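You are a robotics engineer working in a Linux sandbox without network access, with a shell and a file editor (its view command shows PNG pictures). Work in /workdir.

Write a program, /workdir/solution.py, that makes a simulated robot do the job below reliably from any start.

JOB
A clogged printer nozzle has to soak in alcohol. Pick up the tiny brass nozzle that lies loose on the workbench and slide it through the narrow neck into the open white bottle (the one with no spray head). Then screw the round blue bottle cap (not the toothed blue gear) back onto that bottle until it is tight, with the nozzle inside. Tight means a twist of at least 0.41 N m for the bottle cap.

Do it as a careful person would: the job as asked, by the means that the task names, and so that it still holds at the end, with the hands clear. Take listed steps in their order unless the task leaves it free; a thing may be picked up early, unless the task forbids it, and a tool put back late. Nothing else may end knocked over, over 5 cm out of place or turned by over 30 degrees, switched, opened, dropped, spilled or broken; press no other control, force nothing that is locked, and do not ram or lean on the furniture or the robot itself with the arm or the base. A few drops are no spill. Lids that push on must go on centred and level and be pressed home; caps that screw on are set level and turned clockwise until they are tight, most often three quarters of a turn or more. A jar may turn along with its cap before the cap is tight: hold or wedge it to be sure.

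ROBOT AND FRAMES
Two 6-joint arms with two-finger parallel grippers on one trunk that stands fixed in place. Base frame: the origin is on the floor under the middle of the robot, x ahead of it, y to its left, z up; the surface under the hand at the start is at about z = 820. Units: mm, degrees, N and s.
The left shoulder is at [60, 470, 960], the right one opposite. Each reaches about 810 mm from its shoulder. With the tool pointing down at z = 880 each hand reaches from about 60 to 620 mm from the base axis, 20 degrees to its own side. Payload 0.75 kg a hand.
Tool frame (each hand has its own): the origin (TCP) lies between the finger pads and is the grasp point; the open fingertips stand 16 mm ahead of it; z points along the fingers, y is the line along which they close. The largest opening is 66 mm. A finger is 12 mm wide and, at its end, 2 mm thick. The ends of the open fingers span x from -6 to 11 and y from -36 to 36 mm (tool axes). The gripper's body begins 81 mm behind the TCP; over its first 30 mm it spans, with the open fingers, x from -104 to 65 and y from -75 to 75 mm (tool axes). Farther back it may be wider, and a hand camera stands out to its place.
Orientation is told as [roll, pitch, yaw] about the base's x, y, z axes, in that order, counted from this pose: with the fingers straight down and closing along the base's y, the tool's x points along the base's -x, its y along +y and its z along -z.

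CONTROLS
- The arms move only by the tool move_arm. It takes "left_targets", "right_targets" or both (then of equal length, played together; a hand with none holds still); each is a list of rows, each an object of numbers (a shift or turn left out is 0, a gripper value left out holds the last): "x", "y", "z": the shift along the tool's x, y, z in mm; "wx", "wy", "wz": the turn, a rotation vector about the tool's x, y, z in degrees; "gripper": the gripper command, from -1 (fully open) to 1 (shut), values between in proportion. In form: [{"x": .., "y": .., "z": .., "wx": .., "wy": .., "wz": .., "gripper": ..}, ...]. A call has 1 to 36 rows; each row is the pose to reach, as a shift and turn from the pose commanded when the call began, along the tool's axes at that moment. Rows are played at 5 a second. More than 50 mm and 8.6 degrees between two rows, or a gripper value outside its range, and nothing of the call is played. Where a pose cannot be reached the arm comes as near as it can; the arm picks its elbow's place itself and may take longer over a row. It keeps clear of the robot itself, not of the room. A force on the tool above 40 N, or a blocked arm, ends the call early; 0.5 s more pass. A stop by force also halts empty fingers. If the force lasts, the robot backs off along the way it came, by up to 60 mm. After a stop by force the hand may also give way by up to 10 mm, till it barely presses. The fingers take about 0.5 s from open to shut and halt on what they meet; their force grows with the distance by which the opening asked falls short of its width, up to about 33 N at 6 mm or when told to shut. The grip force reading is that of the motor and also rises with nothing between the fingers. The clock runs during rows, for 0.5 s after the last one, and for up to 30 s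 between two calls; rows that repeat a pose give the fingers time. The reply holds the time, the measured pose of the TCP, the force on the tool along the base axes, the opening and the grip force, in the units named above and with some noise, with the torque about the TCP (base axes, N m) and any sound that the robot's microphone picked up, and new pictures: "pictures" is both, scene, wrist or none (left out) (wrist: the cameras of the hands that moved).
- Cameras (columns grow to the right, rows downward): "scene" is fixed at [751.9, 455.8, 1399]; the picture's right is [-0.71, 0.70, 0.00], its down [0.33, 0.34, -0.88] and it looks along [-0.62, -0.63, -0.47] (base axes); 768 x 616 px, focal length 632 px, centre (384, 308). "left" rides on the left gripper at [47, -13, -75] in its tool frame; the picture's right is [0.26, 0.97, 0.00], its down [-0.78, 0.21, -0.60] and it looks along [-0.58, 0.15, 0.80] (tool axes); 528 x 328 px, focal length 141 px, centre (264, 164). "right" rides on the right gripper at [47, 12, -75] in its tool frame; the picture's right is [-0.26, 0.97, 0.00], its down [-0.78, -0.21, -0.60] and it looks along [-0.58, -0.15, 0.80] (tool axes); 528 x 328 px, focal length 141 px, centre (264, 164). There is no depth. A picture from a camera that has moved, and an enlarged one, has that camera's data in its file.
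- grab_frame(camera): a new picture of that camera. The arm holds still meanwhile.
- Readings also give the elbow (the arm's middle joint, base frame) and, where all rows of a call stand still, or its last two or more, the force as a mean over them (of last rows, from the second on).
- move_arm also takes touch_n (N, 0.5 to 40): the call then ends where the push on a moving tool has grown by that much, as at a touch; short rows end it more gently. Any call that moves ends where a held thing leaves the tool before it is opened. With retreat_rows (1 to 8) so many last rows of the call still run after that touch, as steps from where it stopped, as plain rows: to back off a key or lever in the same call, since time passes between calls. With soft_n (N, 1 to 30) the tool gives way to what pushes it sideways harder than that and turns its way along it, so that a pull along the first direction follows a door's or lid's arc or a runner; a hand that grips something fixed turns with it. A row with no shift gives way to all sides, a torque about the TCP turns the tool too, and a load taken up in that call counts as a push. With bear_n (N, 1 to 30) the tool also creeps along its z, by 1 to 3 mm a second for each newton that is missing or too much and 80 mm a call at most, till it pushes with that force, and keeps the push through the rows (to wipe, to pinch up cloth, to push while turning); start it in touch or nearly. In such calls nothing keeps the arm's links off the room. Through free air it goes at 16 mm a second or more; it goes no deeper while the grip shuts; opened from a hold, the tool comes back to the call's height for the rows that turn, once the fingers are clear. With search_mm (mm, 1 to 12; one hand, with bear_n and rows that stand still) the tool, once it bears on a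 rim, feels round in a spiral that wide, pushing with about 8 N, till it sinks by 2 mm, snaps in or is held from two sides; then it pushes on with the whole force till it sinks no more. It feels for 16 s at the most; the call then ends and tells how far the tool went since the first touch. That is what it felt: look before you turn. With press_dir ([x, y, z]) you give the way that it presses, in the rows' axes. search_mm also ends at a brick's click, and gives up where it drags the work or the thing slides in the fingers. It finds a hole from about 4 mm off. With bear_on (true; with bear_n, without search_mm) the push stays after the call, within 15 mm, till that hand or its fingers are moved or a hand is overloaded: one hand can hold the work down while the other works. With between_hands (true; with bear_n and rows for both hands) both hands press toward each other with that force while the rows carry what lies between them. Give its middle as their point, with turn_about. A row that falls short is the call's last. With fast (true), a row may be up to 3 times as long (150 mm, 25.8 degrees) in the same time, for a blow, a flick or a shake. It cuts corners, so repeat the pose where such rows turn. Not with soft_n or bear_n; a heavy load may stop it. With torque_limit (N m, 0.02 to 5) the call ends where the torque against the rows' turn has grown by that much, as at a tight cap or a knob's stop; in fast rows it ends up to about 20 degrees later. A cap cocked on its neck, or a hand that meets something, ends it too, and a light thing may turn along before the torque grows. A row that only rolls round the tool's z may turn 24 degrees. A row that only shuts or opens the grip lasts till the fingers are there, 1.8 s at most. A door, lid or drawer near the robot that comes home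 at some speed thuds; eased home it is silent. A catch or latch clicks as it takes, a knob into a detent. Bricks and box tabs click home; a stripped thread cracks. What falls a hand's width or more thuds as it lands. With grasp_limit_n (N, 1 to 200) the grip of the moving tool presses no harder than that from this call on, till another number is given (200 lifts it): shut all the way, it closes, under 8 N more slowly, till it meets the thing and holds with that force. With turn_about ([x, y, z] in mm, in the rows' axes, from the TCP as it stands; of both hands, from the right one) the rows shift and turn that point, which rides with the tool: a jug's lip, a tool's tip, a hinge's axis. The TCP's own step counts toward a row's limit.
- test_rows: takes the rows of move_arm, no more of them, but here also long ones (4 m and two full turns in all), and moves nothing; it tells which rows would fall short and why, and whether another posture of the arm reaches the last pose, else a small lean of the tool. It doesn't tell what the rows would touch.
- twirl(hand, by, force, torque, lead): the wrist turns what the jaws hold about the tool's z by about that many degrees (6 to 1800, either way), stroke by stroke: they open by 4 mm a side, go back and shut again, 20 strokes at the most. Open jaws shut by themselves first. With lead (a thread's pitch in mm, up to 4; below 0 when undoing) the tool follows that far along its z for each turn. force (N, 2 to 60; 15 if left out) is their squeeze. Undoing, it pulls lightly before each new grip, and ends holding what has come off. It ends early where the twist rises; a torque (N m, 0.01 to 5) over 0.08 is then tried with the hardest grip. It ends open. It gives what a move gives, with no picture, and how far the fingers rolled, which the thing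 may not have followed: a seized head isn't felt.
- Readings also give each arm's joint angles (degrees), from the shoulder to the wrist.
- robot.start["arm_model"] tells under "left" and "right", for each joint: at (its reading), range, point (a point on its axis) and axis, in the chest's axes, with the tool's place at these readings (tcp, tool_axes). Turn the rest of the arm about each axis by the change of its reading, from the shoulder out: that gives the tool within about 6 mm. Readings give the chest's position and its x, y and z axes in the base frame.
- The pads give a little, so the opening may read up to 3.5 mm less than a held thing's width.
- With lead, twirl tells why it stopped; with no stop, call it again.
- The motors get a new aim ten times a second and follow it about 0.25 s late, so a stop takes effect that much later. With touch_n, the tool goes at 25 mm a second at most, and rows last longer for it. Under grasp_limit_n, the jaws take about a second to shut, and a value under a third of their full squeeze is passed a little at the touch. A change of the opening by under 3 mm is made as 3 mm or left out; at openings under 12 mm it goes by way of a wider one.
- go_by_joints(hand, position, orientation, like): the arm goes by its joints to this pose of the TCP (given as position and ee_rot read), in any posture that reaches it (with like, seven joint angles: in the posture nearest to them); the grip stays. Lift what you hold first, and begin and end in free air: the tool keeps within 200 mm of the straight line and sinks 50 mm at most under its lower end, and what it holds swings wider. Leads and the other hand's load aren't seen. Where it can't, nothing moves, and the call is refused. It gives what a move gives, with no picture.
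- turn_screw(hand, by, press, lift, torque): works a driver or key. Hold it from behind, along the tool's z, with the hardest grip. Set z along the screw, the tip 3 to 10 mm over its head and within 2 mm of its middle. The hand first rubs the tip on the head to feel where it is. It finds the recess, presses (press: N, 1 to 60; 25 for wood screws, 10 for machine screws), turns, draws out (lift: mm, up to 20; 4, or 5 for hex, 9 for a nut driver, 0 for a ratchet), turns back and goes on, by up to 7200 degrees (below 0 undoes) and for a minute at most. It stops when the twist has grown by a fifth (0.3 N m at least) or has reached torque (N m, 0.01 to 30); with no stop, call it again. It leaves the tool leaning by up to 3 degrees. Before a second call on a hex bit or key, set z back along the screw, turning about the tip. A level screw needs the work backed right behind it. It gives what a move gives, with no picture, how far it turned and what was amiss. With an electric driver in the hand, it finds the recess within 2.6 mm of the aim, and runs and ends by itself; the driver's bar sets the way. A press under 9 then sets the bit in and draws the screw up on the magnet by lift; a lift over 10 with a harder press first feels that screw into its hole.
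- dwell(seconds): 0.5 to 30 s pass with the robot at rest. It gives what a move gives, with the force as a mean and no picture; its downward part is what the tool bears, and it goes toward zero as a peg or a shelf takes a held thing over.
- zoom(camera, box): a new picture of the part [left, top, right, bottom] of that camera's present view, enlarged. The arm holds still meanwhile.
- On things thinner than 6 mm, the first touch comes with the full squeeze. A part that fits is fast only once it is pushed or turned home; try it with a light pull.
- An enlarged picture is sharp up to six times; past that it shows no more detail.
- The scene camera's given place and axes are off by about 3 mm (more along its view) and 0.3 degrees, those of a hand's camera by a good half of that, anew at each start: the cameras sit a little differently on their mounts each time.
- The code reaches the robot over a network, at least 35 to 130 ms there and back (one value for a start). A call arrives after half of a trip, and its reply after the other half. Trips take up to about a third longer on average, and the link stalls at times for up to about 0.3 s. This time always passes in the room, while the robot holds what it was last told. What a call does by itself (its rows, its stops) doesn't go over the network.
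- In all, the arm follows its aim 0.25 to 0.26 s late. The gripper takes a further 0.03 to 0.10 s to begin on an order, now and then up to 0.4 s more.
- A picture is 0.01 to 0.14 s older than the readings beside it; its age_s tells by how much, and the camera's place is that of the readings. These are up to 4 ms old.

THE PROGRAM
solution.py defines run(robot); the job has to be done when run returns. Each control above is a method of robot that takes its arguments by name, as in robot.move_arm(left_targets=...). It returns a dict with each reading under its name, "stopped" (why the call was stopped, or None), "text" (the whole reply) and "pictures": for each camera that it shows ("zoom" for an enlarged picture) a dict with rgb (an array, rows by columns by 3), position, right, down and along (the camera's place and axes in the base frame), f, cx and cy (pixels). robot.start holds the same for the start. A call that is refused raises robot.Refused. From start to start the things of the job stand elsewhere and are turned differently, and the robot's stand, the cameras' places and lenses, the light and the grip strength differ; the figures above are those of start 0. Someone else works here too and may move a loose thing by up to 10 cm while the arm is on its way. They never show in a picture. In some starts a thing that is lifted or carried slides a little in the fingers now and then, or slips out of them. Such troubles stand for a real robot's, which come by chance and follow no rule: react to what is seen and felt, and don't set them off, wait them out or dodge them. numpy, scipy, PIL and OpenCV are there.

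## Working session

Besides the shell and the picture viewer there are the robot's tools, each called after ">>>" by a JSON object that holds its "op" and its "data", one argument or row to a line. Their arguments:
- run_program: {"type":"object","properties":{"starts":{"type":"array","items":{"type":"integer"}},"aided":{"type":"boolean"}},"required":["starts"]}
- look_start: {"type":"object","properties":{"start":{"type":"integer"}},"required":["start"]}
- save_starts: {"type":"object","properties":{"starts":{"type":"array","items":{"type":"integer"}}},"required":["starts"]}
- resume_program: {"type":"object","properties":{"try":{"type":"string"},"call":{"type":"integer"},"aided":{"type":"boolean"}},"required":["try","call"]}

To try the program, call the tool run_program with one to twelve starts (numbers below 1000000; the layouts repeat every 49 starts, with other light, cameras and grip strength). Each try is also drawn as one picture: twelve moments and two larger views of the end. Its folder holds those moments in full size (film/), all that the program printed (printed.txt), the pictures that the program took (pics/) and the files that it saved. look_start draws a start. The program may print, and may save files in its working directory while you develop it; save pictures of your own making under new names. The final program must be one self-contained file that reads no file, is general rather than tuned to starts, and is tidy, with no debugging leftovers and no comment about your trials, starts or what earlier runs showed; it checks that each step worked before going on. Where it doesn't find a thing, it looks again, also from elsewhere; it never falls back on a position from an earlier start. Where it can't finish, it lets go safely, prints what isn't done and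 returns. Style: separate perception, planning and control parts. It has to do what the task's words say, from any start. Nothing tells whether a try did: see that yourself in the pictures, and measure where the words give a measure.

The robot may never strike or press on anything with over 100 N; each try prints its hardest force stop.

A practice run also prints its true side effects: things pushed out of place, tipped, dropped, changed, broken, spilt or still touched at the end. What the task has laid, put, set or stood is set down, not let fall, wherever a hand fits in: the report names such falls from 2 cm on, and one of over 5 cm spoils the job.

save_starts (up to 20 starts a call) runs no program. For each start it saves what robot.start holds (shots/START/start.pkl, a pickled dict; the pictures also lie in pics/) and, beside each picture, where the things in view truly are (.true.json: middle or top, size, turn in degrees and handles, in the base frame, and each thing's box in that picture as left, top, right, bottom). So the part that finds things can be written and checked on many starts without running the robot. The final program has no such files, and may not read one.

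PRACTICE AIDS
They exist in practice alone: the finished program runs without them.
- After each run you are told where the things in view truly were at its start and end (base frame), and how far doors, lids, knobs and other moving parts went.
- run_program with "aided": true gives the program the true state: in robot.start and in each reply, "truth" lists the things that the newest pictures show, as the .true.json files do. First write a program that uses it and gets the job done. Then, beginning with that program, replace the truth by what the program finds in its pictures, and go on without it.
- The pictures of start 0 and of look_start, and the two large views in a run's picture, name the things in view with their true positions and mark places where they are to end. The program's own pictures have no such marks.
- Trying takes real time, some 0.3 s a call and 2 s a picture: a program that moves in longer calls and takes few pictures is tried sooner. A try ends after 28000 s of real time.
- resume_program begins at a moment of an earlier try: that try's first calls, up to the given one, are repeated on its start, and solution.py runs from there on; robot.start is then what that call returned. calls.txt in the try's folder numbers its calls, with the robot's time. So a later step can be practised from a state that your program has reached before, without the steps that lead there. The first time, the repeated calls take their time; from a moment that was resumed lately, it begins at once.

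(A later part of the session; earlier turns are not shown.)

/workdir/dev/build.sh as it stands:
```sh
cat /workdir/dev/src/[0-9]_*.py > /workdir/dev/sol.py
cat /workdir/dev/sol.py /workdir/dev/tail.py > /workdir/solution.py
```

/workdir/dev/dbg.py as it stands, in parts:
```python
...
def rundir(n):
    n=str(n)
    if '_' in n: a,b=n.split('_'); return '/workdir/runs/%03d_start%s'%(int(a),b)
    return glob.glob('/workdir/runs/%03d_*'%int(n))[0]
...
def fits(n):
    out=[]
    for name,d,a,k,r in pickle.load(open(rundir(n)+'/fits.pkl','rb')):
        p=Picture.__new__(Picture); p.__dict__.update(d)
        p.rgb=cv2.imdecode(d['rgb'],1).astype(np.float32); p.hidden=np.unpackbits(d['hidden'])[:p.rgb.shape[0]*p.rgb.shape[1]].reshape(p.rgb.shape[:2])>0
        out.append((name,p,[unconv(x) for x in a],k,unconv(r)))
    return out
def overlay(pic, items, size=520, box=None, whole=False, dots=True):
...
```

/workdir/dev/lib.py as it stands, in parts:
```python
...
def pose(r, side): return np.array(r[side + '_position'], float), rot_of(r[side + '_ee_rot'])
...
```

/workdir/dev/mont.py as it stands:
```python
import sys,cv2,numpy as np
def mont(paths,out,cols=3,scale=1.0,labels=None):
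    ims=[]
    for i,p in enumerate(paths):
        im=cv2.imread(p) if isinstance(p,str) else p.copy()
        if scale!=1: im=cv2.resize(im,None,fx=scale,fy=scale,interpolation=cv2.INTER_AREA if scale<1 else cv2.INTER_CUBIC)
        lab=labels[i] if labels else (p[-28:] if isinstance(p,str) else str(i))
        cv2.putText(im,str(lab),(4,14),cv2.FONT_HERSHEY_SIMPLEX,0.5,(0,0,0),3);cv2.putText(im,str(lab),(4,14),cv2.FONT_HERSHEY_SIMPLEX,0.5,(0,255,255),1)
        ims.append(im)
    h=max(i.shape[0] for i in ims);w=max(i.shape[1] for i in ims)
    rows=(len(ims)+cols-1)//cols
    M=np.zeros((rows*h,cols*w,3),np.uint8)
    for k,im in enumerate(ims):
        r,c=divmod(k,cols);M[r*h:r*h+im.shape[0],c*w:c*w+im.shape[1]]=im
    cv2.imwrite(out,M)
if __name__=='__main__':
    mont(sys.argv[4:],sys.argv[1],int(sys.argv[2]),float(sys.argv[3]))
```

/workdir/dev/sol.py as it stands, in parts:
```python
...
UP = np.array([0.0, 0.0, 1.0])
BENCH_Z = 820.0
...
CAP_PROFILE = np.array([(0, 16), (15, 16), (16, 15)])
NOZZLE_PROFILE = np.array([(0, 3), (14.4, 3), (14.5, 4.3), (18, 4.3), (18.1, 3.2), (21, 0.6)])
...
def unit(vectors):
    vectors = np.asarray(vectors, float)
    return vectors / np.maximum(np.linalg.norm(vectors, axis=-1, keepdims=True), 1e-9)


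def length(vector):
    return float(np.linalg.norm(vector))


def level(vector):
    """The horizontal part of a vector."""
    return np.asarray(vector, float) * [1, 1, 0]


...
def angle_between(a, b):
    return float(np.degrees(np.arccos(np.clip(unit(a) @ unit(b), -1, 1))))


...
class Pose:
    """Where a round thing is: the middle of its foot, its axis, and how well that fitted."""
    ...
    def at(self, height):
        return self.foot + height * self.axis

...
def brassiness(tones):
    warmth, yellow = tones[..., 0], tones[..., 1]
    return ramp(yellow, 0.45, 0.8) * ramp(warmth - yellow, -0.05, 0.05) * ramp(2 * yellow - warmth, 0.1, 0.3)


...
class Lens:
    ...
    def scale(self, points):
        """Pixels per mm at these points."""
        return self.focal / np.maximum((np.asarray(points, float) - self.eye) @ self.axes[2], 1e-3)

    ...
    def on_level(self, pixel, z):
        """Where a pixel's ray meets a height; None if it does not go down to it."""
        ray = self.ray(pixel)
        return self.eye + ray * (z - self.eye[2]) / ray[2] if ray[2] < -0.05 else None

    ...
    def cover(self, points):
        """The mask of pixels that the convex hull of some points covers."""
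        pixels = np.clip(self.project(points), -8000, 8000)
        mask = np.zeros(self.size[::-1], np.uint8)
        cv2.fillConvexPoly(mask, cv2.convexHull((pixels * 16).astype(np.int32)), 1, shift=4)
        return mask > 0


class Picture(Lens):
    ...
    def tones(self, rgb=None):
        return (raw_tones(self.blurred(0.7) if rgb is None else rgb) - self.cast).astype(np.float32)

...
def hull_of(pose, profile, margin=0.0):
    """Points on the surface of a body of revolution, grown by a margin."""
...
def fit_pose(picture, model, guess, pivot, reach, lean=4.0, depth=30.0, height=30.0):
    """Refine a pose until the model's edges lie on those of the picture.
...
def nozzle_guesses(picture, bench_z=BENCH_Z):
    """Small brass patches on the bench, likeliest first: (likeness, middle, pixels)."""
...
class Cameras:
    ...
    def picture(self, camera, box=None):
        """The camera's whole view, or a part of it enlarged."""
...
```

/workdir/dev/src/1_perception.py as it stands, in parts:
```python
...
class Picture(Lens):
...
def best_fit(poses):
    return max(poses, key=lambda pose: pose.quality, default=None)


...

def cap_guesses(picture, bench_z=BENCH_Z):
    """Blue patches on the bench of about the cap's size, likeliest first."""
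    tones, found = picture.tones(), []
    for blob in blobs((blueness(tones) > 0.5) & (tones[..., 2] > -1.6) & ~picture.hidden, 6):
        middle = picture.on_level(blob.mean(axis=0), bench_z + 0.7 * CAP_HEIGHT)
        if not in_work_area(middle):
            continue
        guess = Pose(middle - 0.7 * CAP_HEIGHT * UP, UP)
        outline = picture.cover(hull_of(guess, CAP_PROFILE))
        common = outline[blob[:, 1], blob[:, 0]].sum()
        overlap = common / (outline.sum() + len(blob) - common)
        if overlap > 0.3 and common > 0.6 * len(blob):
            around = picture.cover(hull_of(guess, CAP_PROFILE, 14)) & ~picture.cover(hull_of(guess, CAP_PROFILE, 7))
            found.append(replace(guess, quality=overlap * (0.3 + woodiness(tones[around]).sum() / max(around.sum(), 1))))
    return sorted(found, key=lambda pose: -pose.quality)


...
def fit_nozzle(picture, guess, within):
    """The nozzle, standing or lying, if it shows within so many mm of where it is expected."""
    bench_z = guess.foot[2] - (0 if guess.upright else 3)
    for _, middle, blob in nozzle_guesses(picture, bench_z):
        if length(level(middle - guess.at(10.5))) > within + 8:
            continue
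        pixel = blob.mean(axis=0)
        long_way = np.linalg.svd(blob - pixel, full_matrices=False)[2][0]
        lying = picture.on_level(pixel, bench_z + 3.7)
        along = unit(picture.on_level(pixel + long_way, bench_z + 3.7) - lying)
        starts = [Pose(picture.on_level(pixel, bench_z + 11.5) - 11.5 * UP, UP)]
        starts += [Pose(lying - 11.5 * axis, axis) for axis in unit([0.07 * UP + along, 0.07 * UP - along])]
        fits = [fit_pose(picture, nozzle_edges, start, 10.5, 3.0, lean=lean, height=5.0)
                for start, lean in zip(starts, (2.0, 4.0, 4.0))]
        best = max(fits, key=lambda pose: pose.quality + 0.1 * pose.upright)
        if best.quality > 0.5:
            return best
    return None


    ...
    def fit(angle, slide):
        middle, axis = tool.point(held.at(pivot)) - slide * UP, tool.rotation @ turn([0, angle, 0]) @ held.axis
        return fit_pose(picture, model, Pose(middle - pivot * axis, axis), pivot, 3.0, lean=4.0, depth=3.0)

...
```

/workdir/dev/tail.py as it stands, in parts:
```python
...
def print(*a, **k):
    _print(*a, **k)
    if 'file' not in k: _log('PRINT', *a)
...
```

```bash
cd /workdir/dev; cat > t.py <<'EOF'
from dbg import *
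F=fits('20_15')
ims=[]
for i in (3,7):
    n,p,a,k,r=F[i]
    l,m,b=nozzle_guesses(p)[0]
    px=b.mean(0)
    st=Pose(p.on_level(px,831.5)-11.5*UP,UP)
    f=fit_pose(p,nozzle_edges,st,10.5,3.0,lean=2,height=5)
    print(f, p.scale(m))
    ims+= [overlay(p,[(nozzle_edges,st)],400,box=(*px,30)),overlay(p,[(nozzle_edges,f)],400,box=(*px,30))]
    t=p.tones(); br=brassiness(t); x,y=px.astype(int)
    ims.append(cv2.cvtColor(cv2.resize((br[y-30:y+30,x-30:x+30]*255).astype(np.uint8),(400,400),interpolation=0),cv2.COLOR_GRAY2BGR))
    print(t[y,x-14:x+14:2].T)
mont(ims,'m1.png',3)
EOF
python t.py
```

```text
Pose(foot=array([289.59, 271.24, 819.94]), axis=array([-0., -0.,  1.]), quality=0.34146341463414637) 2.435596896841911
[[ 0.31  0.31  0.42  0.71  0.97  1.17  1.05  0.96  1.1   1.06  1.11  0.99  0.73  0.49]
 [ 0.2   0.19  0.27  0.53  0.73  0.88  0.78  0.72  0.82  0.77  0.81  0.74  0.54  0.33]
 [-0.31 -0.32 -0.38 -0.57 -0.84 -1.09 -1.03 -1.   -1.11 -0.93 -0.9  -0.79 -0.64 -0.62]]
Pose(foot=array([291.74, 270.93, 819.93]), axis=array([-0., -0.,  1.]), quality=0.40476190476190477) 2.43686318800053
[[ 0.31  0.34  0.53  0.79  1.07  1.09  0.99  1.08  1.12  1.09  1.17  0.89  0.66  0.4 ]
 [ 0.2   0.22  0.37  0.6   0.8   0.82  0.74  0.82  0.83  0.79  0.87  0.67  0.47  0.26]
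 [-0.34 -0.37 -0.5  -0.68 -1.04 -1.11 -1.08 -1.17 -1.07 -0.92 -0.94 -0.69 -0.67 -0.55]]
```

View /workdir/dev/m1.png

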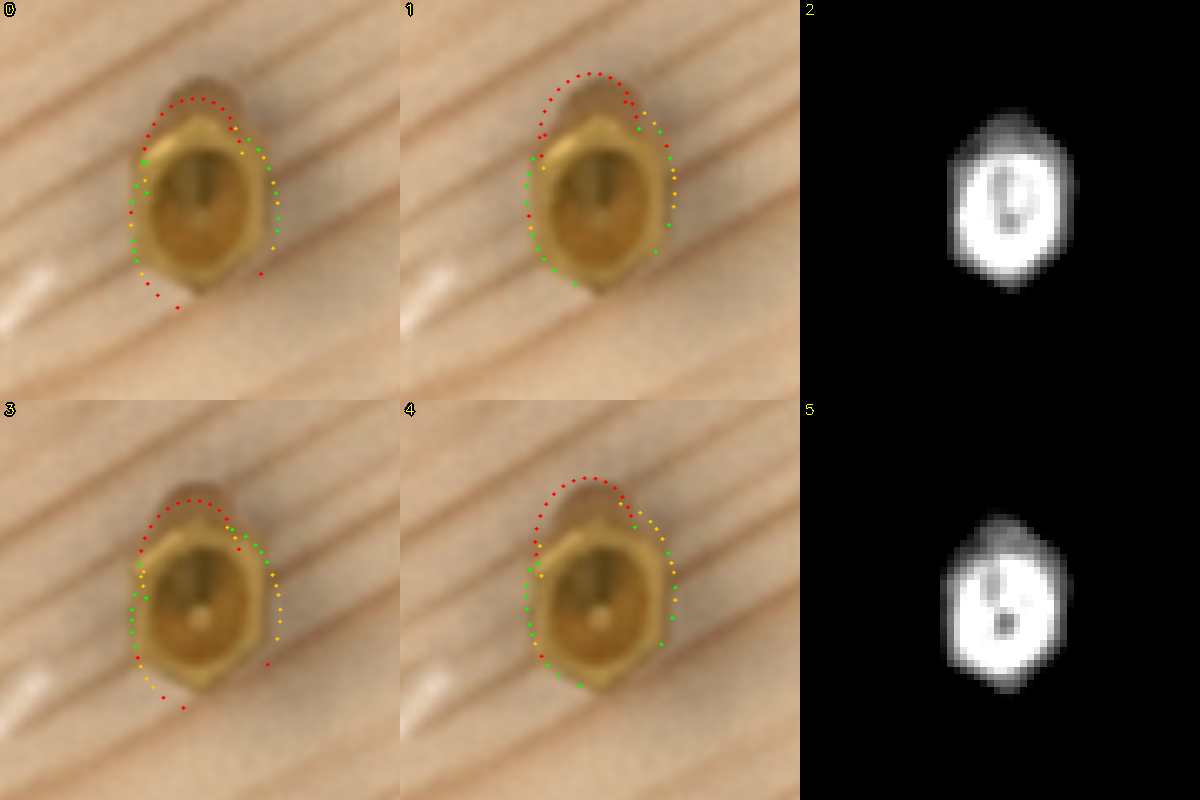

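```bash
cd /workdir/dev; ls ../runs | tr '\n' ' '; cat > t.py <<'EOF'
from dbg import *
import os
E=[]
for r in sorted(glob.glob('/workdir/runs/0*/fits.pkl')):
    nm=r.split('/')[-2]; n=nm[:3]+'_'+nm.split('start')[1]
    if int(nm[:3])<18: continue
    try: F=fits(n)
    except Exception as e: print(n,e); continue
    E+=[(n,i,f) for i,f in enumerate(F) if f[0]=='fit_nozzle']
def cands(picture,guess,within):
    bench_z = guess.foot[2] - (0 if guess.upright else 3)
    for _, middle, blob in nozzle_guesses(picture, bench_z):
        if length(level(middle - guess.at(10.5))) > within + 8: continue
        pixel = blob.mean(axis=0)
        long_way = np.linalg.svd(blob - pixel, full_matrices=False)[2][0]
        lying = picture.on_level(pixel, bench_z + 3.7)
        along = unit(picture.on_level(pixel + long_way, bench_z + 3.7) - lying)
        starts = [Pose(picture.on_level(pixel, bench_z + 11.5) - 11.5 * UP, UP)]
        starts += [Pose(lying - 11.5 * axis, axis) for axis in unit([0.07 * UP + along, 0.07 * UP - along])]
        fits = [fit_pose(picture, nozzle_edges, start, 10.5, 3.0, lean=lean, height=5.0) for start, lean in zip(starts, (2.0, 4.0, 4.0))]
        out=[]
        for f in fits:
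            o=picture.cover(hull_of(f,sol.NOZZLE_PROFILE))&~picture.hidden; c=o[blob[:,1],blob[:,0]].sum()
            out+=[f.quality,c/(o.sum()+len(blob)-c)]
        return np.array(out)
    return None
P0=sol.NOZZLE_PROFILE.copy()
for n,i,(nm,p,a,k,r) in E:
    row=[]
    for R in (4.3,3.9):
        sol.NOZZLE_PROFILE[2:4,1]=R
        row.append(cands(p,*a))
    print(n,i,'%.1f'%p.scale(a[0].foot),'steep %d'%angle_between(p.eye-a[0].foot,UP),*row)
EOF
python t.py
```

```text
003_start6 004_start6 004_start9 005_start6 006_start6 007_start6 008_start6 009_start6 010_start6 011_start6 012_start6 013_start6 014_start11 014_start16 014_start3 014_start8 015_start6 016_start6 017_start6 018_start15 018_start6 019_start15 019_start6 019_start9 020_start15 020_start6 020_start9 019_15 1 4.1 steep 69 [0.8  0.72 0.3  0.5  0.58 0.54] [0.7  0.76 0.37 0.51 0.59 0.62]
019_15 3 2.7 steep 26 [0.76 0.66 0.28 0.44 0.24 0.5 ] [0.52 0.73 0.24 0.46 0.27 0.53]
019_15 4 6.0 steep 33 [0.7  0.78 0.42 0.7  0.29 0.67] [0.63 0.83 0.48 0.73 0.38 0.71]
019_15 5 5.9 steep 37 [0.79 0.78 0.59 0.8  0.25 0.7 ] [0.53 0.82 0.52 0.82 0.39 0.7 ]
019_15 6 5.9 steep 40 [0.78 0.78 0.5  0.79 0.28 0.61] [0.61 0.83 0.52 0.79 0.29 0.64]
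019_15 14 6.1 steep 61 None None
019_6 1 4.2 steep 71 [0.72 0.69 0.37 0.45 0.71 0.54] [0.71 0.73 0.34 0.48 0.56 0.59]
019_6 3 2.7 steep 27 [0.86 0.64 0.47 0.51 0.21 0.54] [0.62 0.7  0.5  0.54 0.29 0.56]
019_6 4 5.9 steep 34 [0.71 0.78 0.47 0.72 0.27 0.65] [0.61 0.81 0.41 0.74 0.39 0.69]
019_6 5 5.9 steep 38 [0.76 0.79 0.6  0.8  0.36 0.63] [0.62 0.81 0.56 0.8  0.21 0.67]
019_6 6 5.8 steep 41 [0.72 0.79 0.56 0.78 0.41 0.59] [0.61 0.81 0.51 0.76 0.33 0.62]
019_6 7 5.9 steep 41 [0.7  0.78 0.52 0.79 0.33 0.61] [0.65 0.81 0.52 0.78 0.26 0.63]
019_6 15 4.2 steep 71 None None
019_9 1 6.0 steep 60 [0.76 0.78 0.2  0.57 0.54 0.67] [0.73 0.8  0.37 0.56 0.49 0.69]
019_9 3 2.7 steep 26 [0.79 0.73 0.4  0.55 0.24 0.57] [0.58 0.78 0.41 0.56 0.28 0.59]
019_9 4 5.9 steep 32 [0.81 0.83 0.43 0.74 0.27 0.68] [0.67 0.86 0.47 0.74 0.36 0.72]
019_9 5 5.9 steep 38 [0.8  0.83 0.64 0.83 0.21 0.67] [0.64 0.84 0.57 0.82 0.3  0.68]
019_9 6 5.8 steep 40 [0.78 0.84 0.62 0.8  0.25 0.62] [0.67 0.85 0.53 0.77 0.26 0.64]
020_15 1 4.1 steep 69 [0.8  0.72 0.2  0.5  0.62 0.54] [0.7  0.76 0.35 0.5  0.59 0.62]
020_15 3 2.3 steep 11 [0.34 0.57 0.22 0.27 0.29 0.3 ] [0.53 0.64 0.27 0.28 0.22 0.31]
020_15 5 4.1 steep 69 [0.8  0.72 0.33 0.48 0.6  0.54] [0.7  0.76 0.4  0.51 0.59 0.62]
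020_15 7 2.3 steep 11 [0.4  0.58 0.24 0.27 0.25 0.3 ] [0.52 0.64 0.24 0.28 0.22 0.32]
020_15 9 4.1 steep 69 [0.79 0.72 0.28 0.5  0.58 0.55] [0.69 0.76 0.38 0.51 0.59 0.62]
020_15 11 2.3 steep 11 [0.4  0.57 0.22 0.26 0.21 0.3 ] [0.44 0.65 0.22 0.27 0.21 0.32]
020_15 13 4.1 steep 69 [0.78 0.72 0.24 0.5  0.6  0.54] [0.69 0.76 0.38 0.51 0.66 0.62]
020_15 15 2.3 steep 11 [0.29 0.58 0.15 0.28 0.22 0.31] [0.5  0.66 0.2  0.29 0.18 0.33]
020_15 17 4.1 steep 69 [0.79 0.72 0.3  0.5  0.6  0.55] [0.69 0.76 0.37 0.5  0.64 0.62]
020_15 19 2.3 steep 11 [0.36 0.58 0.15 0.27 0.19 0.3 ] [0.54 0.65 0.2  0.3  0.19 0.32]
020_15 21 4.1 steep 69 [0.78 0.72 0.3  0.5  0.62 0.54] [0.68 0.76 0.37 0.51 0.62 0.62]
020_15 23 2.3 steep 11 [0.38 0.57 0.23 0.28 0.25 0.31] [0.39 0.68 0.3  0.29 0.27 0.33]
020_6 1 4.2 steep 71 [0.72 0.69 0.35 0.45 0.62 0.48] [0.71 0.73 0.4  0.47 0.59 0.59]
020_6 3 2.4 steep 14 [0.6  0.48 0.29 0.25 0.19 0.27] [0.65 0.53 0.31 0.26 0.19 0.29]
020_6 5 2.7 steep 27 [0.84 0.66 0.48 0.52 0.22 0.55] [0.57 0.72 0.49 0.55 0.24 0.57]
020_6 6 5.9 steep 34 [0.71 0.78 0.51 0.72 0.31 0.65] [0.61 0.81 0.46 0.74 0.39 0.69]
020_6 7 5.9 steep 38 [0.69 0.79 0.6  0.81 0.35 0.63] [0.63 0.8  0.58 0.8  0.16 0.67]
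020_6 8 5.9 steep 42 [0.66 0.78 0.5  0.77 0.33 0.59] [0.6  0.8  0.46 0.74 0.32 0.62]
020_6 9 5.9 steep 41 [0.68 0.78 0.55 0.78 0.35 0.6 ] [0.58 0.81 0.45 0.77 0.3  0.62]
020_6 10 5.9 steep 41 [0.67 0.78 0.56 0.8  0.23 0.63] [0.6  0.81 0.52 0.78 0.24 0.65]
020_6 19 4.2 steep 71 None None
020_9 1 6.0 steep 60 [0.76 0.78 0.2  0.57 0.54 0.67] [0.73 0.8  0.37 0.56 0.49 0.69]
020_9 3 2.3 steep 14 [0.73 0.62 0.36 0.31 0.22 0.35] [0.7  0.67 0.36 0.32 0.28 0.37]
020_9 5 2.7 steep 25 [0.84 0.76 0.47 0.55 0.2  0.55] [0.7  0.8  0.46 0.57 0.27 0.54]
020_9 6 5.9 steep 33 [0.77 0.83 0.49 0.76 0.33 0.69] [0.65 0.86 0.43 0.76 0.36 0.72]
020_9 7 5.9 steep 36 [0.89 0.84 0.53 0.83 0.26 0.7 ] [0.67 0.86 0.51 0.82 0.38 0.71]
020_9 8 5.8 steep 40 [0.81 0.83 0.56 0.81 0.28 0.61] [0.68 0.86 0.5  0.8  0.24 0.67]
```

```bash
cd /workdir/dev; python - <<'EOF'
import re
p='src/1_perception.py'; s=open(p).read()
s=s.replace('''def cap_guesses(picture, bench_z=BENCH_Z):''','''def overlap(picture, blob, pose, profile):
    """The share of a patch that a thing at this pose covers, and how well the two agree, 0 to 1."""
    outline = picture.cover(hull_of(pose, profile)) & ~picture.hidden
    common = outline[blob[:, 1], blob[:, 0]].sum()
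    return common / len(blob), common / (outline.sum() + len(blob) - common)


def cap_guesses(picture, bench_z=BENCH_Z):''')
s=s.replace('''        outline = picture.cover(hull_of(guess, CAP_PROFILE))
        common = outline[blob[:, 1], blob[:, 0]].sum()
        overlap = common / (outline.sum() + len(blob) - common)
        if overlap > 0.3 and common > 0.6 * len(blob):
''','''        covered, agreement = overlap(picture, blob, guess, CAP_PROFILE)
        if covered > 0.6 and agreement > 0.3:
''')
s=s.replace("quality=overlap * (0.3","quality=agreement * (0.3")
s=s.replace('''        best = max(fits, key=lambda pose: pose.quality + 0.1 * pose.upright)
        if best.quality > 0.5:
''','''        best = best_fit(replace(fit, quality=(fit.quality + overlap(picture, blob, fit, NOZZLE_PROFILE)[1]) / 2
                                + 0.05 * fit.upright) for fit in fits)
        if best.quality > 0.43:
''')
open(p,'w').write(s)
EOF
sh build.sh
```

```text
(no output)
```

>>> {"op": "run_program", "data": {
  "starts": [15,3,11,12,17],
  "aided": true
}}

```text
start 15: the program ran to its end; ended at 258 s after 209 calls; force stops 0; side effects: none; picture: runs/021_start15/film.png
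truly, at the start (base frame, mm): brass nozzle middle [284.0, 257.0, 830.0], turned -141.0 degrees; alcohol bottle middle [412.0, 21.0, 909.0], turned -178.0 degrees; lamp head middle [544.0, -660.0, 977.0], turned to -0.0 degrees (shut 0.0, open 60.0); spray bottle trigger middle [593.0, 0.0, 1000.0], turned to -0.0 degrees (shut 0.0, open 20.0); test cube middle [380.0, 325.0, 830.0], turned -90.0 degrees; lamp neck middle [549.0, -780.0, 986.0], turned to -0.1 degrees (shut 0.0, open 50.0); bottle cap middle [360.0, -170.0, 828.0], turned -90.0 degrees
truly, at the end (base frame, mm): alcohol bottle middle [415.0, 18.0, 909.0], turned -177.0 degrees; test cube middle [380.0, 325.0, 830.0], turned -90.0 degrees; caliper slider middle [539.0, 431.0, 830.0], slid to -0.0 (shut 0.0, open 130.0); lamp head middle [544.0, -660.0, 977.0], turned to -0.0 degrees (shut 0.0, open 60.0); printed panel middle [575.0, 325.0, 830.0], turned -97.0 degrees; filament curl middle [530.0, 510.0, 827.0], turned 150.0 degrees; bottle cap middle [415.0, 18.0, 994.0], turned -170.0 degrees; digital caliper middle [604.0, 424.0, 823.0], turned 0.0 degrees; lamp plug middle [658.0, -425.0, 867.0], turned -90.0 degrees; printer plug middle [658.0, -310.0, 867.0], turned -90.0 degrees; sanding block middle [560.0, 195.0, 835.0], turned 22.0 degrees; dryer plug middle [658.0, -195.0, 867.0], turned -90.0 degrees; paint brush middle [600.0, 580.0, 828.0], turned -14.0 degrees
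truly, parts that move: lamp head turns from 0 (shut) to 60 (open) degrees: -0 at the start, -0 to -0 on the way, -0 at the end; spray bottle trigger turns from 0 (shut) to 20 (open) degrees: -0 at the start, -0 to -0 on the way, -0 at the end; lamp neck turns from 0 (shut) to 50 (open) degrees: -0.1 at the start, -0.1 to -0.1 on the way, -0.1 at the end; caliper slider slides from 0 (shut) to 130 (open) mm: -0 at the start, -0 to -0 on the way, -0 at the end
The nozzle is in the bottle, and the cap is on tight.

start 3: the program ran to its end; ended at 326 s after 263 calls; force stops 0; side effects: none; picture: runs/021_start3/film.png
truly, at the start (base frame, mm): brass nozzle middle [363.0, 63.0, 830.0], turned 66.0 degrees; alcohol bottle middle [433.0, 96.0, 909.0], turned 101.0 degrees; bottle cap middle [410.0, -170.0, 828.0], turned -90.0 degrees; test cube middle [430.0, 283.0, 830.0], turned -90.0 degrees; spray bottle trigger middle [643.0, 0.0, 1000.0], turned to -0.0 degrees (shut 0.0, open 20.0)
truly, at the end (base frame, mm): alcohol bottle middle [431.0, 96.0, 909.0], turned 102.0 degrees; bottle cap middle [410.0, -170.0, 828.0], turned -90.0 degrees; lamp head middle [594.0, -660.0, 977.0], turned to -0.0 degrees (shut 0.0, open 60.0); printed panel middle [625.0, 325.0, 830.0], turned -97.0 degrees; digital caliper middle [654.0, 423.0, 823.0], turned 0.0 degrees; sanding block middle [610.0, 195.0, 835.0], turned 22.0 degrees
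truly, parts that move: spray bottle trigger turns from 0 (shut) to 20 (open) degrees: -0 at the start, -0 to -0 on the way, -0 at the end; lamp head turns from 0 (shut) to 60 (open) degrees: -0 at the start, -0 to -0 on the way, -0 at the end; spares drawer slides from 0 (shut) to 105 (open) mm: 0 at the start, 0 to 0 on the way, 0 at the end
Setback: what the left hand was heading for is not where it was.
Setback: the nozzle is on the bench again.
Setback: the nozzle is not where it was.
Setback: the nozzle is not where it was.
Setback: the nozzle is not where it was.
Setback: the nozzle is not where it was.
Not done: the nozzle is not in the bottle, and the cap is not on.

start 11: the program ran to its end; ended at 248 s after 174 calls; force stops 0; side effects: none; picture: runs/021_start11/film.png
truly, at the start (base frame, mm): brass nozzle middle [352.0, 106.0, 830.0], turned 164.0 degrees; alcohol bottle middle [411.0, 22.0, 909.0], turned -167.0 degrees; lamp head middle [544.0, -560.0, 977.0], turned to -0.0 degrees (shut 0.0, open 60.0); lamp neck middle [549.0, -680.0, 986.0], turned to -0.1 degrees (shut 0.0, open 50.0); spray bottle trigger middle [593.0, 100.0, 1000.0], turned to -0.0 degrees (shut 0.0, open 20.0); test cube middle [428.0, 270.0, 830.0], turned -90.0 degrees; bottle cap middle [360.0, -70.0, 828.0], turned -90.0 degrees; alcohol spray bottle middle [600.0, 70.0, 932.0], turned -76.0 degrees
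truly, at the end (base frame, mm): brass nozzle middle [352.0, 106.0, 830.0], turned 164.0 degrees; alcohol bottle middle [413.0, 22.0, 909.0], turned -167.0 degrees; lamp head middle [544.0, -560.0, 977.0], turned to -0.0 degrees (shut 0.0, open 60.0); test cube middle [428.0, 270.0, 830.0], turned -90.0 degrees; sanding block middle [560.0, 295.0, 835.0], turned 22.0 degrees; printed panel middle [575.0, 425.0, 830.0], turned -97.0 degrees; lamp neck middle [549.0, -680.0, 986.0], turned to -0.1 degrees (shut 0.0, open 50.0); spray bottle trigger middle [593.0, 100.0, 1000.0], turned to -0.0 degrees (shut 0.0, open 20.0); lamp plug middle [658.0, -325.0, 867.0], turned -90.0 degrees; sponge middle [585.0, 185.0, 836.0]; bottle cap middle [360.0, -70.0, 828.0], turned -90.0 degrees; printer plug middle [658.0, -210.0, 867.0], turned -90.0 degrees
truly, parts that move: lamp head turns from 0 (shut) to 60 (open) degrees: -0 at the start, -0 to -0 on the way, -0 at the end; lamp neck turns from 0 (shut) to 50 (open) degrees: -0.1 at the start, -0.1 to -0.1 on the way, -0.1 at the end; spray bottle trigger turns from 0 (shut) to 20 (open) degrees: -0 at the start, -0 to -0 on the way, -0 at the end
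Setback: what the left hand was heading for is not where it was.
Setback: what the left hand was heading for is not where it was.
Setback: what the left hand was heading for is not where it was.
Setback: what the left hand was heading for is not where it was.
Setback: what the left hand was heading for is not where it was.
Setback: what the left hand was heading for is not where it was.
Not done: the nozzle is not in the bottle, and the cap is not on.

start 12: the program ran to its end; ended at 518 s after 425 calls; force stops 0; side effects: none; picture: runs/021_start12/film.png
truly, at the start (base frame, mm): brass nozzle middle [339.0, 130.0, 830.0], turned -121.0 degrees; alcohol bottle middle [474.0, -49.0, 909.0], turned -106.0 degrees; bottle cap middle [360.0, -70.0, 828.0], turned -90.0 degrees; caliper slider middle [539.0, 531.0, 830.0], slid to -0.0 (shut 0.0, open 130.0); test cube middle [465.0, 270.0, 830.0], turned -90.0 degrees; printed panel middle [575.0, 425.0, 830.0], turned -97.0 degrees; filament curl middle [530.0, 610.0, 827.0], turned 150.0 degrees; spray bottle trigger middle [593.0, 100.0, 1000.0], turned to -0.0 degrees (shut 0.0, open 20.0); digital caliper middle [604.0, 523.0, 823.0], turned 0.0 degrees
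truly, at the end (base frame, mm): alcohol bottle middle [468.0, -37.0, 909.0], turned -106.0 degrees; lamp head middle [544.0, -560.0, 977.0], turned to -0.0 degrees (shut 0.0, open 60.0); sanding block middle [560.0, 295.0, 835.0], turned 22.0 degrees; printed panel middle [575.0, 425.0, 830.0], turned -97.0 degrees; caliper slider middle [539.0, 531.0, 830.0], slid to -0.0 (shut 0.0, open 130.0); lamp neck middle [549.0, -680.0, 986.0], turned to -0.1 degrees (shut 0.0, open 50.0); spray bottle trigger middle [593.0, 100.0, 1000.0], turned to -0.0 degrees (shut 0.0, open 20.0); lamp plug middle [658.0, -325.0, 867.0], turned -90.0 degrees; digital caliper middle [604.0, 523.0, 823.0], turned 0.0 degrees; bottle cap middle [360.0, -70.0, 828.0], turned -90.0 degrees; sponge middle [585.0, 185.0, 836.0]; printer plug middle [658.0, -210.0, 867.0], turned -90.0 degrees
truly, parts that move: caliper slider slides from 0 (shut) to 130 (open) mm: -0 at the start, -0 to -0 on the way, -0 at the end; spray bottle trigger turns from 0 (shut) to 20 (open) degrees: -0 at the start, -0 to -0 on the way, -0 at the end; lamp head turns from 0 (shut) to 60 (open) degrees: -0 at the start, -0 to -0 on the way, -0 at the end; lamp neck turns from 0 (shut) to 50 (open) degrees: -0.1 at the start, -0.1 to -0.1 on the way, -0.1 at the end; lamp switch turns from -12 (shut) to 12 (open) degrees: -12 at the start, -12 to -12 on the way, -12 at the end
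Setback: the bottle is not where it was.
Setback: the bottle is not where it was.
Setback: the bottle is not where it was.
Setback: the bottle is not where it was.
Setback: the bottle is not where it was.
Setback: the bottle is not where it was.
Not done: the cap is not on tight.
Setback: the bottle is not where it was.

start 17: the program ran to its end; ended at 286 s after 604 calls; force stops 0; side effects: nozzle on the floor; picture: runs/021_start17/film.png
truly, at the start (base frame, mm): brass nozzle middle [292.0, 45.0, 830.0], turned -174.0 degrees; alcohol bottle middle [431.0, -7.0, 909.0], turned 116.0 degrees; test cube middle [304.0, 170.0, 830.0], turned -90.0 degrees; bottle cap middle [410.0, -170.0, 828.0], turned -90.0 degrees; spray bottle trigger middle [643.0, 0.0, 1000.0], turned to -0.0 degrees (shut 0.0, open 20.0)
truly, at the end (base frame, mm): alcohol bottle middle [431.0, -7.0, 909.0], turned 116.0 degrees; bottle cap middle [410.0, -170.0, 828.0], turned -90.0 degrees; caliper slider middle [589.0, 431.0, 830.0], slid to -0.0 (shut 0.0, open 130.0); lamp head middle [594.0, -660.0, 977.0], turned to -0.0 degrees (shut 0.0, open 60.0); filament curl middle [580.0, 510.0, 827.0], turned 150.0 degrees; printed panel middle [625.0, 325.0, 830.0], turned -97.0 degrees; digital caliper middle [654.0, 423.0, 823.0], turned 0.0 degrees; lamp plug middle [708.0, -425.0, 867.0], turned -90.0 degrees; sanding block middle [610.0, 195.0, 835.0], turned 22.0 degrees; printer plug middle [708.0, -310.0, 867.0], turned -90.0 degrees
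truly, parts that move: spray bottle trigger turns from 0 (shut) to 20 (open) degrees: -0 at the start, -0 to -0 on the way, -0 at the end; caliper slider slides from 0 (shut) to 130 (open) mm: -0 at the start, -0 to -0 on the way, -0 at the end; lamp head turns from 0 (shut) to 60 (open) degrees: -0 at the start, -0 to -0 on the way, -0 at the end
Setback: the nozzle is still in the hand.
Setback: the nozzle was not found.
Setback: the nozzle was not found.
Setback: the nozzle was not found.
Setback: the nozzle was not found.
Setback: the nozzle was not found.
Not done: the nozzle is not in the bottle, and the cap is not on.
```

```bash
cd /workdir/dev; cat > lg.sh <<'EOF'
#!/bin/bash
# lg.sh RUN_START from_call to_call [grep -v pattern]
d=$(printf "/workdir/runs/%03d_start%s" ${1%_*} ${1#*_})
awk -v a=$2 -v b=$3 '{ if (match($0,/ c[0-9]+\]/)) c=substr($0,RSTART+2,RLENGTH-3)+0; if (c>=a && c<=b) print }' $d/log.txt | grep -v "${4:-XXXX}" | sed 's/  */ /g' | cut -c1-${5:-175}
EOF
chmod +x lg.sh; ./lg.sh 21_17 0 62 plan_; echo; ./lg.sh 21_11 0 26 plan_
```

```text
[ 0.0 c0] > put_nozzle_in
[ 0.0 c0] > find_bottle
[ 0.0 c1] TRUE brass nozzle [292.0, 45.0, 830.0] 0 -174.0
[ 0.0 c1] TRUE alcohol bottle [431.0, -7.0, 909.0] 0 116.0
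[ 0.0 c1] TRUE bottle cap [410.0, -170.0, 828.0] 0 -90.0
[ 0.0 c2] = fit_bottle #0 scene Pose([432.9 -13.5 815.2] [-0. 0.3 57.3] q0.91) moved [-3.2 -8.8 -4.8]
[ 0.0 c2] > pick_up (., .)
[ 0.0 c2] > find_nozzle
[ 0.0 c4] = fit_nozzle #1 scene Pose([296.4 43.7 819.1] [ 0.3 0.6 57.3] q0.84) moved [ 0.9 1.9 -0.9]
[ 0.0 c4] = find_nozzle Pose([297. 44.7 820. ] [ 0. 0. 57.3] q0.00)
[ 4.7 c5] move l to [ 262.5 120.5 1183.3] err [-0.1 0.8 2.2] rot 0.5 w 66.0 q [ 60. 18. 41. -0. 122. 60.]
[ 11.4 c9] move l to [ 335.7 380.3 1125. ] err [ 1.9 -1.1 -1.6] rot 0.6 w 66.0 q [ 18. -15. 94. 1. 96. -0.]
[ 11.4 c9] > pick Pose([297. 44.7 820. ] [ 0. 0. 57.3] q0.00)
[ 12.9 c10] grip r 32.0 -> 32.0 force 0.0
[ 15.9 c11] > confirm_bottle right
[ 15.9 c12] = fit_bottle #2 scene Pose([432.9 -13.3 815.5] [-0. 0.3 57.3] q0.91) moved [-1.7 -5.6 -4.5]
[ 15.9 c13] = fit_nozzle #3 hand Pose([277.9 53.8 820. ] [-0. 0. 57.3] q0.48) moved [-19. 9.1 -0. ]
[ 20.7 c15] move r to [296.5 43.6 905.1] err [-0.5 0.5 -0.4] rot 0.3 w 32.0 q [65. 33. 74. -0. 53. 0.]
[ 20.7 c16] = camera_offset #4 hand [-0.2 -1.2 0.8]
[ 20.7 c17] = fit_nozzle #5 hand Pose([289. 48.6 819.7] [-0. -0.1 57.3] q0.70) moved [-8. 3.8 -0.3]
[ 22.8 c18] move r to [288.5 47.5 869.8] err [0.2 0.5 0.8] rot 0.5 w 32.0 q [66. 35. 77. -1. 48. 2.]
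[ 22.8 c19] = fit_nozzle #6 hand Pose([292. 47.8 819.7] [ 0.2 -0.2 57.3] q0.64) moved [ 3.1 -0.8 0. ]
[ 26.3 c21] move r to [291.6 46.7 852.8] err [ 0.4 -1.7 -1.3] rot 0.2 w 32.0 q [66. 36. 79. -0. 45. 1.]
[ 26.3 c22] = fit_nozzle #7 hand Pose([294.2 48. 819.3] [ 0.3 -0.4 57.3] q0.66) moved [ 2.2 0.2 -0.4]
[ 29.3 c24] move r to [293.8 46.8 844.4] err [1.1 1.7 2. ] rot 0.6 w 32.0 q [66. 37. 78. -0. 44. 1.]
[ 29.3 c25] = fit_nozzle #8 hand Pose([295.2 48.5 819.2] [ 0.2 -0.3 57.3] q0.66) moved [ 1. 0.5 -0. ]
[ 32.0 c27] move r to [294.8 47.4 844.4] err [ 0.3 -0.4 -0.7] rot 0.5 w 32.0 q [66. 37. 78. -0. 44. 0.]
[ 32.0 c28] = fit_nozzle #9 hand Pose([295.5 48.3 819.2] [ 0.4 -0.3 57.3] q0.66) moved [ 0.3 -0.3 -0.1]
[ 33.7 c29] grip r 0 -> 4.8 force 31.8
[ 35.5 c30] move r to [295.6 48.2 870.3] err [-1.1 -1.6 -8.1] rot 0.5 w 4.8 q [65. 36. 77. 1. 47. -0.]
[ 35.5 c31] TRUE brass nozzle [292.0, 44.0, 850.0] 4 -176.0
[ 35.5 c31] = fit_held #10 hand Pose([ 8.1 -1.3 22.5] [-40.3 -0.3 -40.8] q0.77)
[ 35.5 c31] = pick_up .
[ 35.5 c31] > slide_into_bottle
[ 39.8 c32] move r to [ 294.5 46.6 1052.7] err [-1.3 -3. 2.5] rot 0.3 w 4.8 q [66. 30. 50. 0. 80. 0.]
[ 42.0 c33] > confirm_bottle right
[ 42.0 c34] TRUE brass nozzle [429.0, -8.0, 1040.0] 20 167.0
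[ 42.0 c34] = fit_bottle #11 scene Pose([432.9 -13.3 815.4] [-0. 0.3 57.3] q0.89) moved [-1.7 -5.7 -4.6]
[ 45.0 c36] move r to [ 428.1 -12.8 1057.3] err [0. 1.4 0.3] rot 0.2 w 4.8 q [51. 20. 72. -0. 48. 0.]
[ 45.0 c37] TRUE brass nozzle [425.0, -8.0, 1044.0] 24 167.0
[ 45.0 c37] = fit_held #12 hand Pose([ 2.9 -2. 31.2] [ -4.9 -0.2 -57.1] q0.56)
[ 45.0 c38] TRUE brass nozzle [425.0, -8.0, 1045.0] 24 167.0
[ 45.0 c38] = fit_bottle #13 hand Pose([426.1 -2.7 825.8] [ 1.5 -2.6 57.2] q0.96) moved [-4.1 -3.5 5.6]
[ 49.2 c40] move r to [ 420. -20.3 1037.9] err [-1.3 -0.1 -0.2] rot 0.1 w 4.8 q [52. 18. 79. -0. 43. 1.]
[ 49.2 c41] TRUE brass nozzle [415.0, -17.0, 1025.0] 27 167.0
[ 49.2 c41] = fit_bottle #14 hand Pose([426.1 -4.4 825.6] [ 1.8 -2.3 57.2] q0.90) moved [ 0.7 -0.8 -0.3]
[ 52.6 c43] move r to [ 420.7 -21.1 1022.6] err [-1.3 0.2 1.2] rot 0.3 w 4.8 q [51. 18. 81. -1. 40. 1.]
[ 52.6 c44] TRUE brass nozzle [415.0, -18.0, 1011.0] 28 167.0
[ 52.6 c44] = fit_bottle #15 hand Pose([426.8 -5. 825.7] [ 1.8 -2.3 57.2] q0.86) moved [ 0.9 -0.6 0.1]
[ 54.1 c45] move r to [ 421.6 -21.8 1022.7] err [-0.7 -0.4 0.4] rot 0.3 w 4.8 q [51. 18. 81. 0. 41. -0.]
[ 54.1 c46] TRUE brass nozzle [417.0, -19.0, 1011.0] 27 167.0
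[ 54.1 c46] = fit_bottle #16 hand Pose([426.6 -4.9 825.5] [ 1.8 -2.3 57.2] q0.86) moved [-0.2 0.1 -0.2]
[ 54.1 c47] = fit_held #17 hand Pose([ 3.5 -2. 29.4] [-16.7 -0.1 -54.8] q0.56)
[ 56.8 c48] TEXT heard: thud, thud, thud
[ 56.8 c48] grip r 20 -> 19.8 force 0.1
[ 58.6 c49] move r to [ 421.3 -22. 1053.5] err [ 0.9 -0.1 -3.9] rot 0.5 w 19.8 q [51. 18. 76. 0. 46. -0.]
[ 58.6 c50] TRUE brass nozzle [94.0, -233.0, 4.0] 86 -164.0
[ 58.6 c50] !! slide_into_bottle the nozzle is still in the hand
[ 58.6 c50] !! put_nozzle_in the nozzle is still in the hand
[ 58.6 c50] PRINT Setback: the nozzle is still in the hand.
[ 58.6 c50] > step_back
[ 58.6 c50] > release
[ 66.0 c54] move r to [ 335.7 -380.5 1125. ] err [-0.7 1.9 1.2] rot 0.4 w 19.8 q [ 18. -15. 94. 0. 97. -0.]
[ 66.0 c54] > leave
[ 66.0 c54] > put_nozzle_in
[ 66.0 c54] > find_bottle
[ 66.0 c55] = fit_bottle #18 scene Pose([433. -13.4 815.2] [-0.1 0.2 57.3] q0.92) moved [-1.8 -6. -4.8]
[ 66.0 c55] > pick_up (., .)
[ 66.0 c55] > find_nozzle
[ 66.0 c58] = fit_nozzle #19 hand None

[ 0.0 c0] > put_nozzle_in
[ 0.0 c0] > find_bottle
[ 0.0 c1] TRUE brass nozzle [352.0, 106.0, 830.0] 0 164.0
[ 0.0 c1] TRUE alcohol bottle [411.0, 22.0, 909.0] 0 -167.0
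[ 0.0 c1] TRUE bottle cap [360.0, -70.0, 828.0] 0 -90.0
[ 0.0 c2] = fit_bottle #0 scene Pose([408.6 26.6 816.9] [ 0. -0.2 57.3] q0.75) moved [-6.4 -3. -3.1]
[ 0.0 c2] > pick_up (., .)
[ 0.0 c2] > find_nozzle
[ 0.0 c4] = fit_nozzle #1 scene Pose([355.2 112.8 823.1] [-55. -15.5 3.9] q0.55) moved [-6. -1.8 -4.4]
[ 0.0 c4] = find_nozzle Pose([355.8 112.9 824.3] [-55.2 -15.5 0. ] q0.00)
[ 7.0 c6] move r to [ 335.7 -380.4 1125. ] err [ 0.3 -1.2 -0.4] rot 0.3 w 66.1 q [ 18. -15. 94. -0. 96. -0.]
[ 7.0 c6] > make_room Pose([355.8 112.9 824.3] [-55.2 -15.5 0. ] q0.00)
[ 7.0 c9] > take
[ 9.5 c10] grip l 66.0 -> 66.1 force 0.0
[ 13.2 c11] > confirm_bottle left
[ 13.2 c12] = fit_bottle #2 scene Pose([408.5 26.6 816.8] [-0. -0.2 57.3] q0.75) moved [-4.2 -2.3 -3.2]
[ 17.5 c14] move l to [ 379.1 70.2 1009.5] err [-0.4 0.1 0.7] rot 0.5 w 66.1 q [ 51. 9. 128. -0. -42. -0.]
[ 17.5 c15] = fit_bottle #3 hand Pose([403.4 3.6 835.6] [-1.2 1.9 57.3] q0.92) moved [-12.8 -19.1 15.5]
[ 19.3 c16] move l to [ 404.7 2.3 1025.2] err [-2.3 0.1 -4.5] rot 0.5 w 66.1 q [ 54. 18. 112. 0. -37. -0.]
[ 19.3 c17] = fit_bottle #4 hand Pose([406.5 2.7 832.8] [-2. 2.6 57.2] q0.86) moved [ 0.8 1.4 -3. ]
[ 20.9 c18] move l to [406.3 2.9 992.4] err [ 1.3 -0.2 -0.4] rot 0.2 w 66.1 q [ 53. 23. 112. -0. -44. 0.]
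[ 20.9 c19] = fit_bottle #5 hand Pose([402.7 5.2 832.8] [-1.1 1.9 57.3] q0.82) moved [-1.1 0.5 0.2]
[ 22.8 c20] move l to [404.2 4.1 972.5] err [ 0.6 -0.8 -0.1] rot 0.6 w 66.1 q [ 54. 25. 113. 0. -46. 1.]
[ 22.8 c21] = fit_bottle #6 hand Pose([402.2 5.7 832.6] [-0.9 1.9 57.3] q0.82) moved [ 0. 0.5 -0.2]
[ 25.8 c23] move l to [404. 4.6 972.2] err [-0.8 -0.8 -0.4] rot 0.2 w 66.1 q [ 54. 25. 113. -0. -45. 1.]
[ 25.8 c24] = fit_bottle #7 hand Pose([402.4 5.6 832.6] [-1. 1.9 57.3] q0.74) moved [ 0. -0.1 -0.1]
[ 25.8 c24] > grip
[ 29.0 c25] move l to [404.1 4.5 942.2] err [2.2 0.9 2.6] rot 0.5 w 66.1 q [ 53. 29. 114. 0. -50. 0.]
[ 30.4 c26] grip l 0 -> 59.8 force 33.0
```

View /workdir/runs/021_start17/film.png

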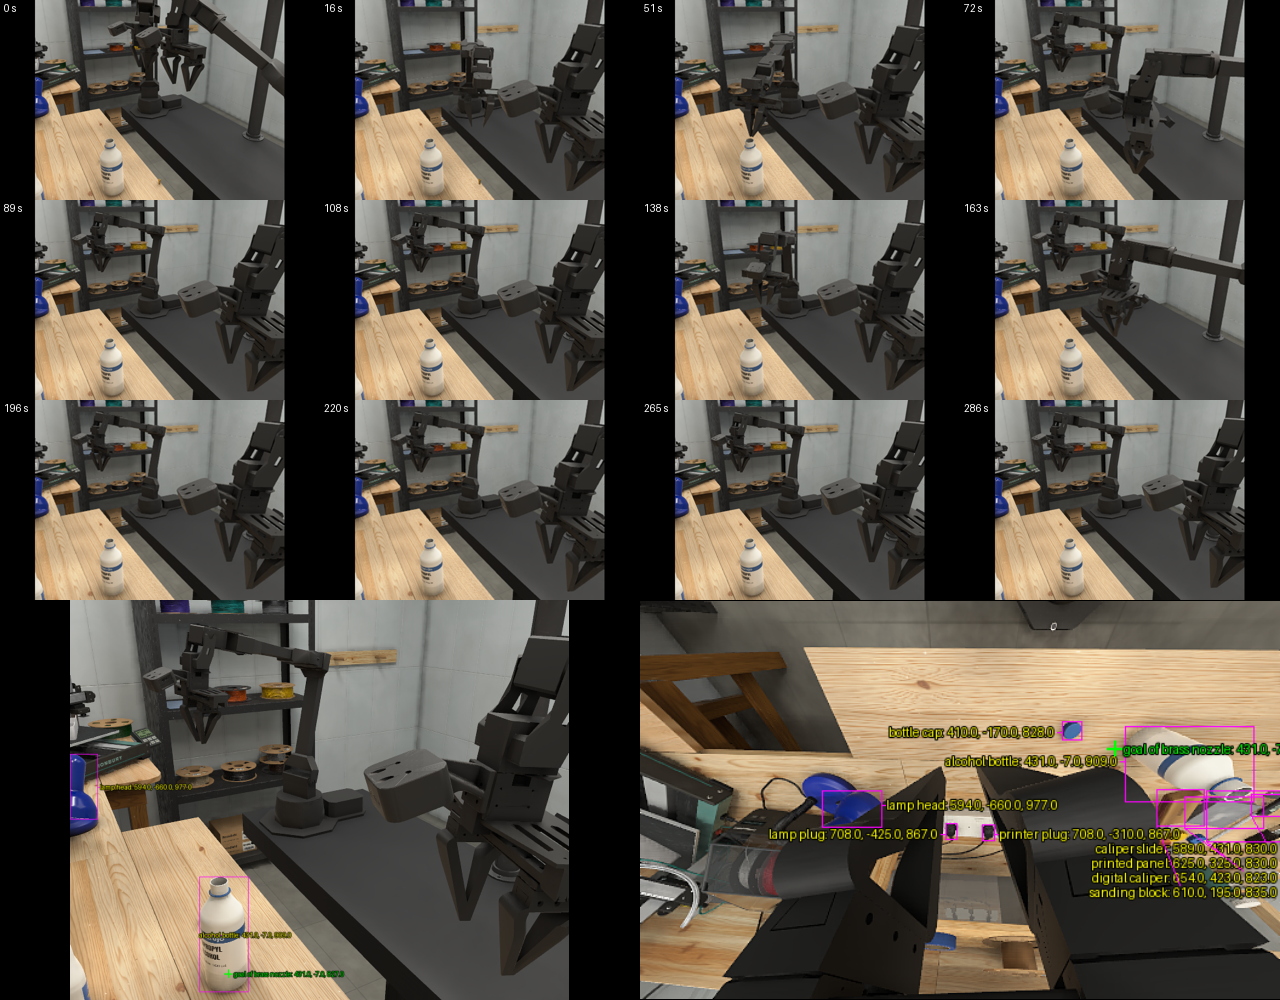

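```bash
cd /workdir/dev; python dbg.py 21_17 8,9,10,12,16,17 420
```

```text
(no output)
```

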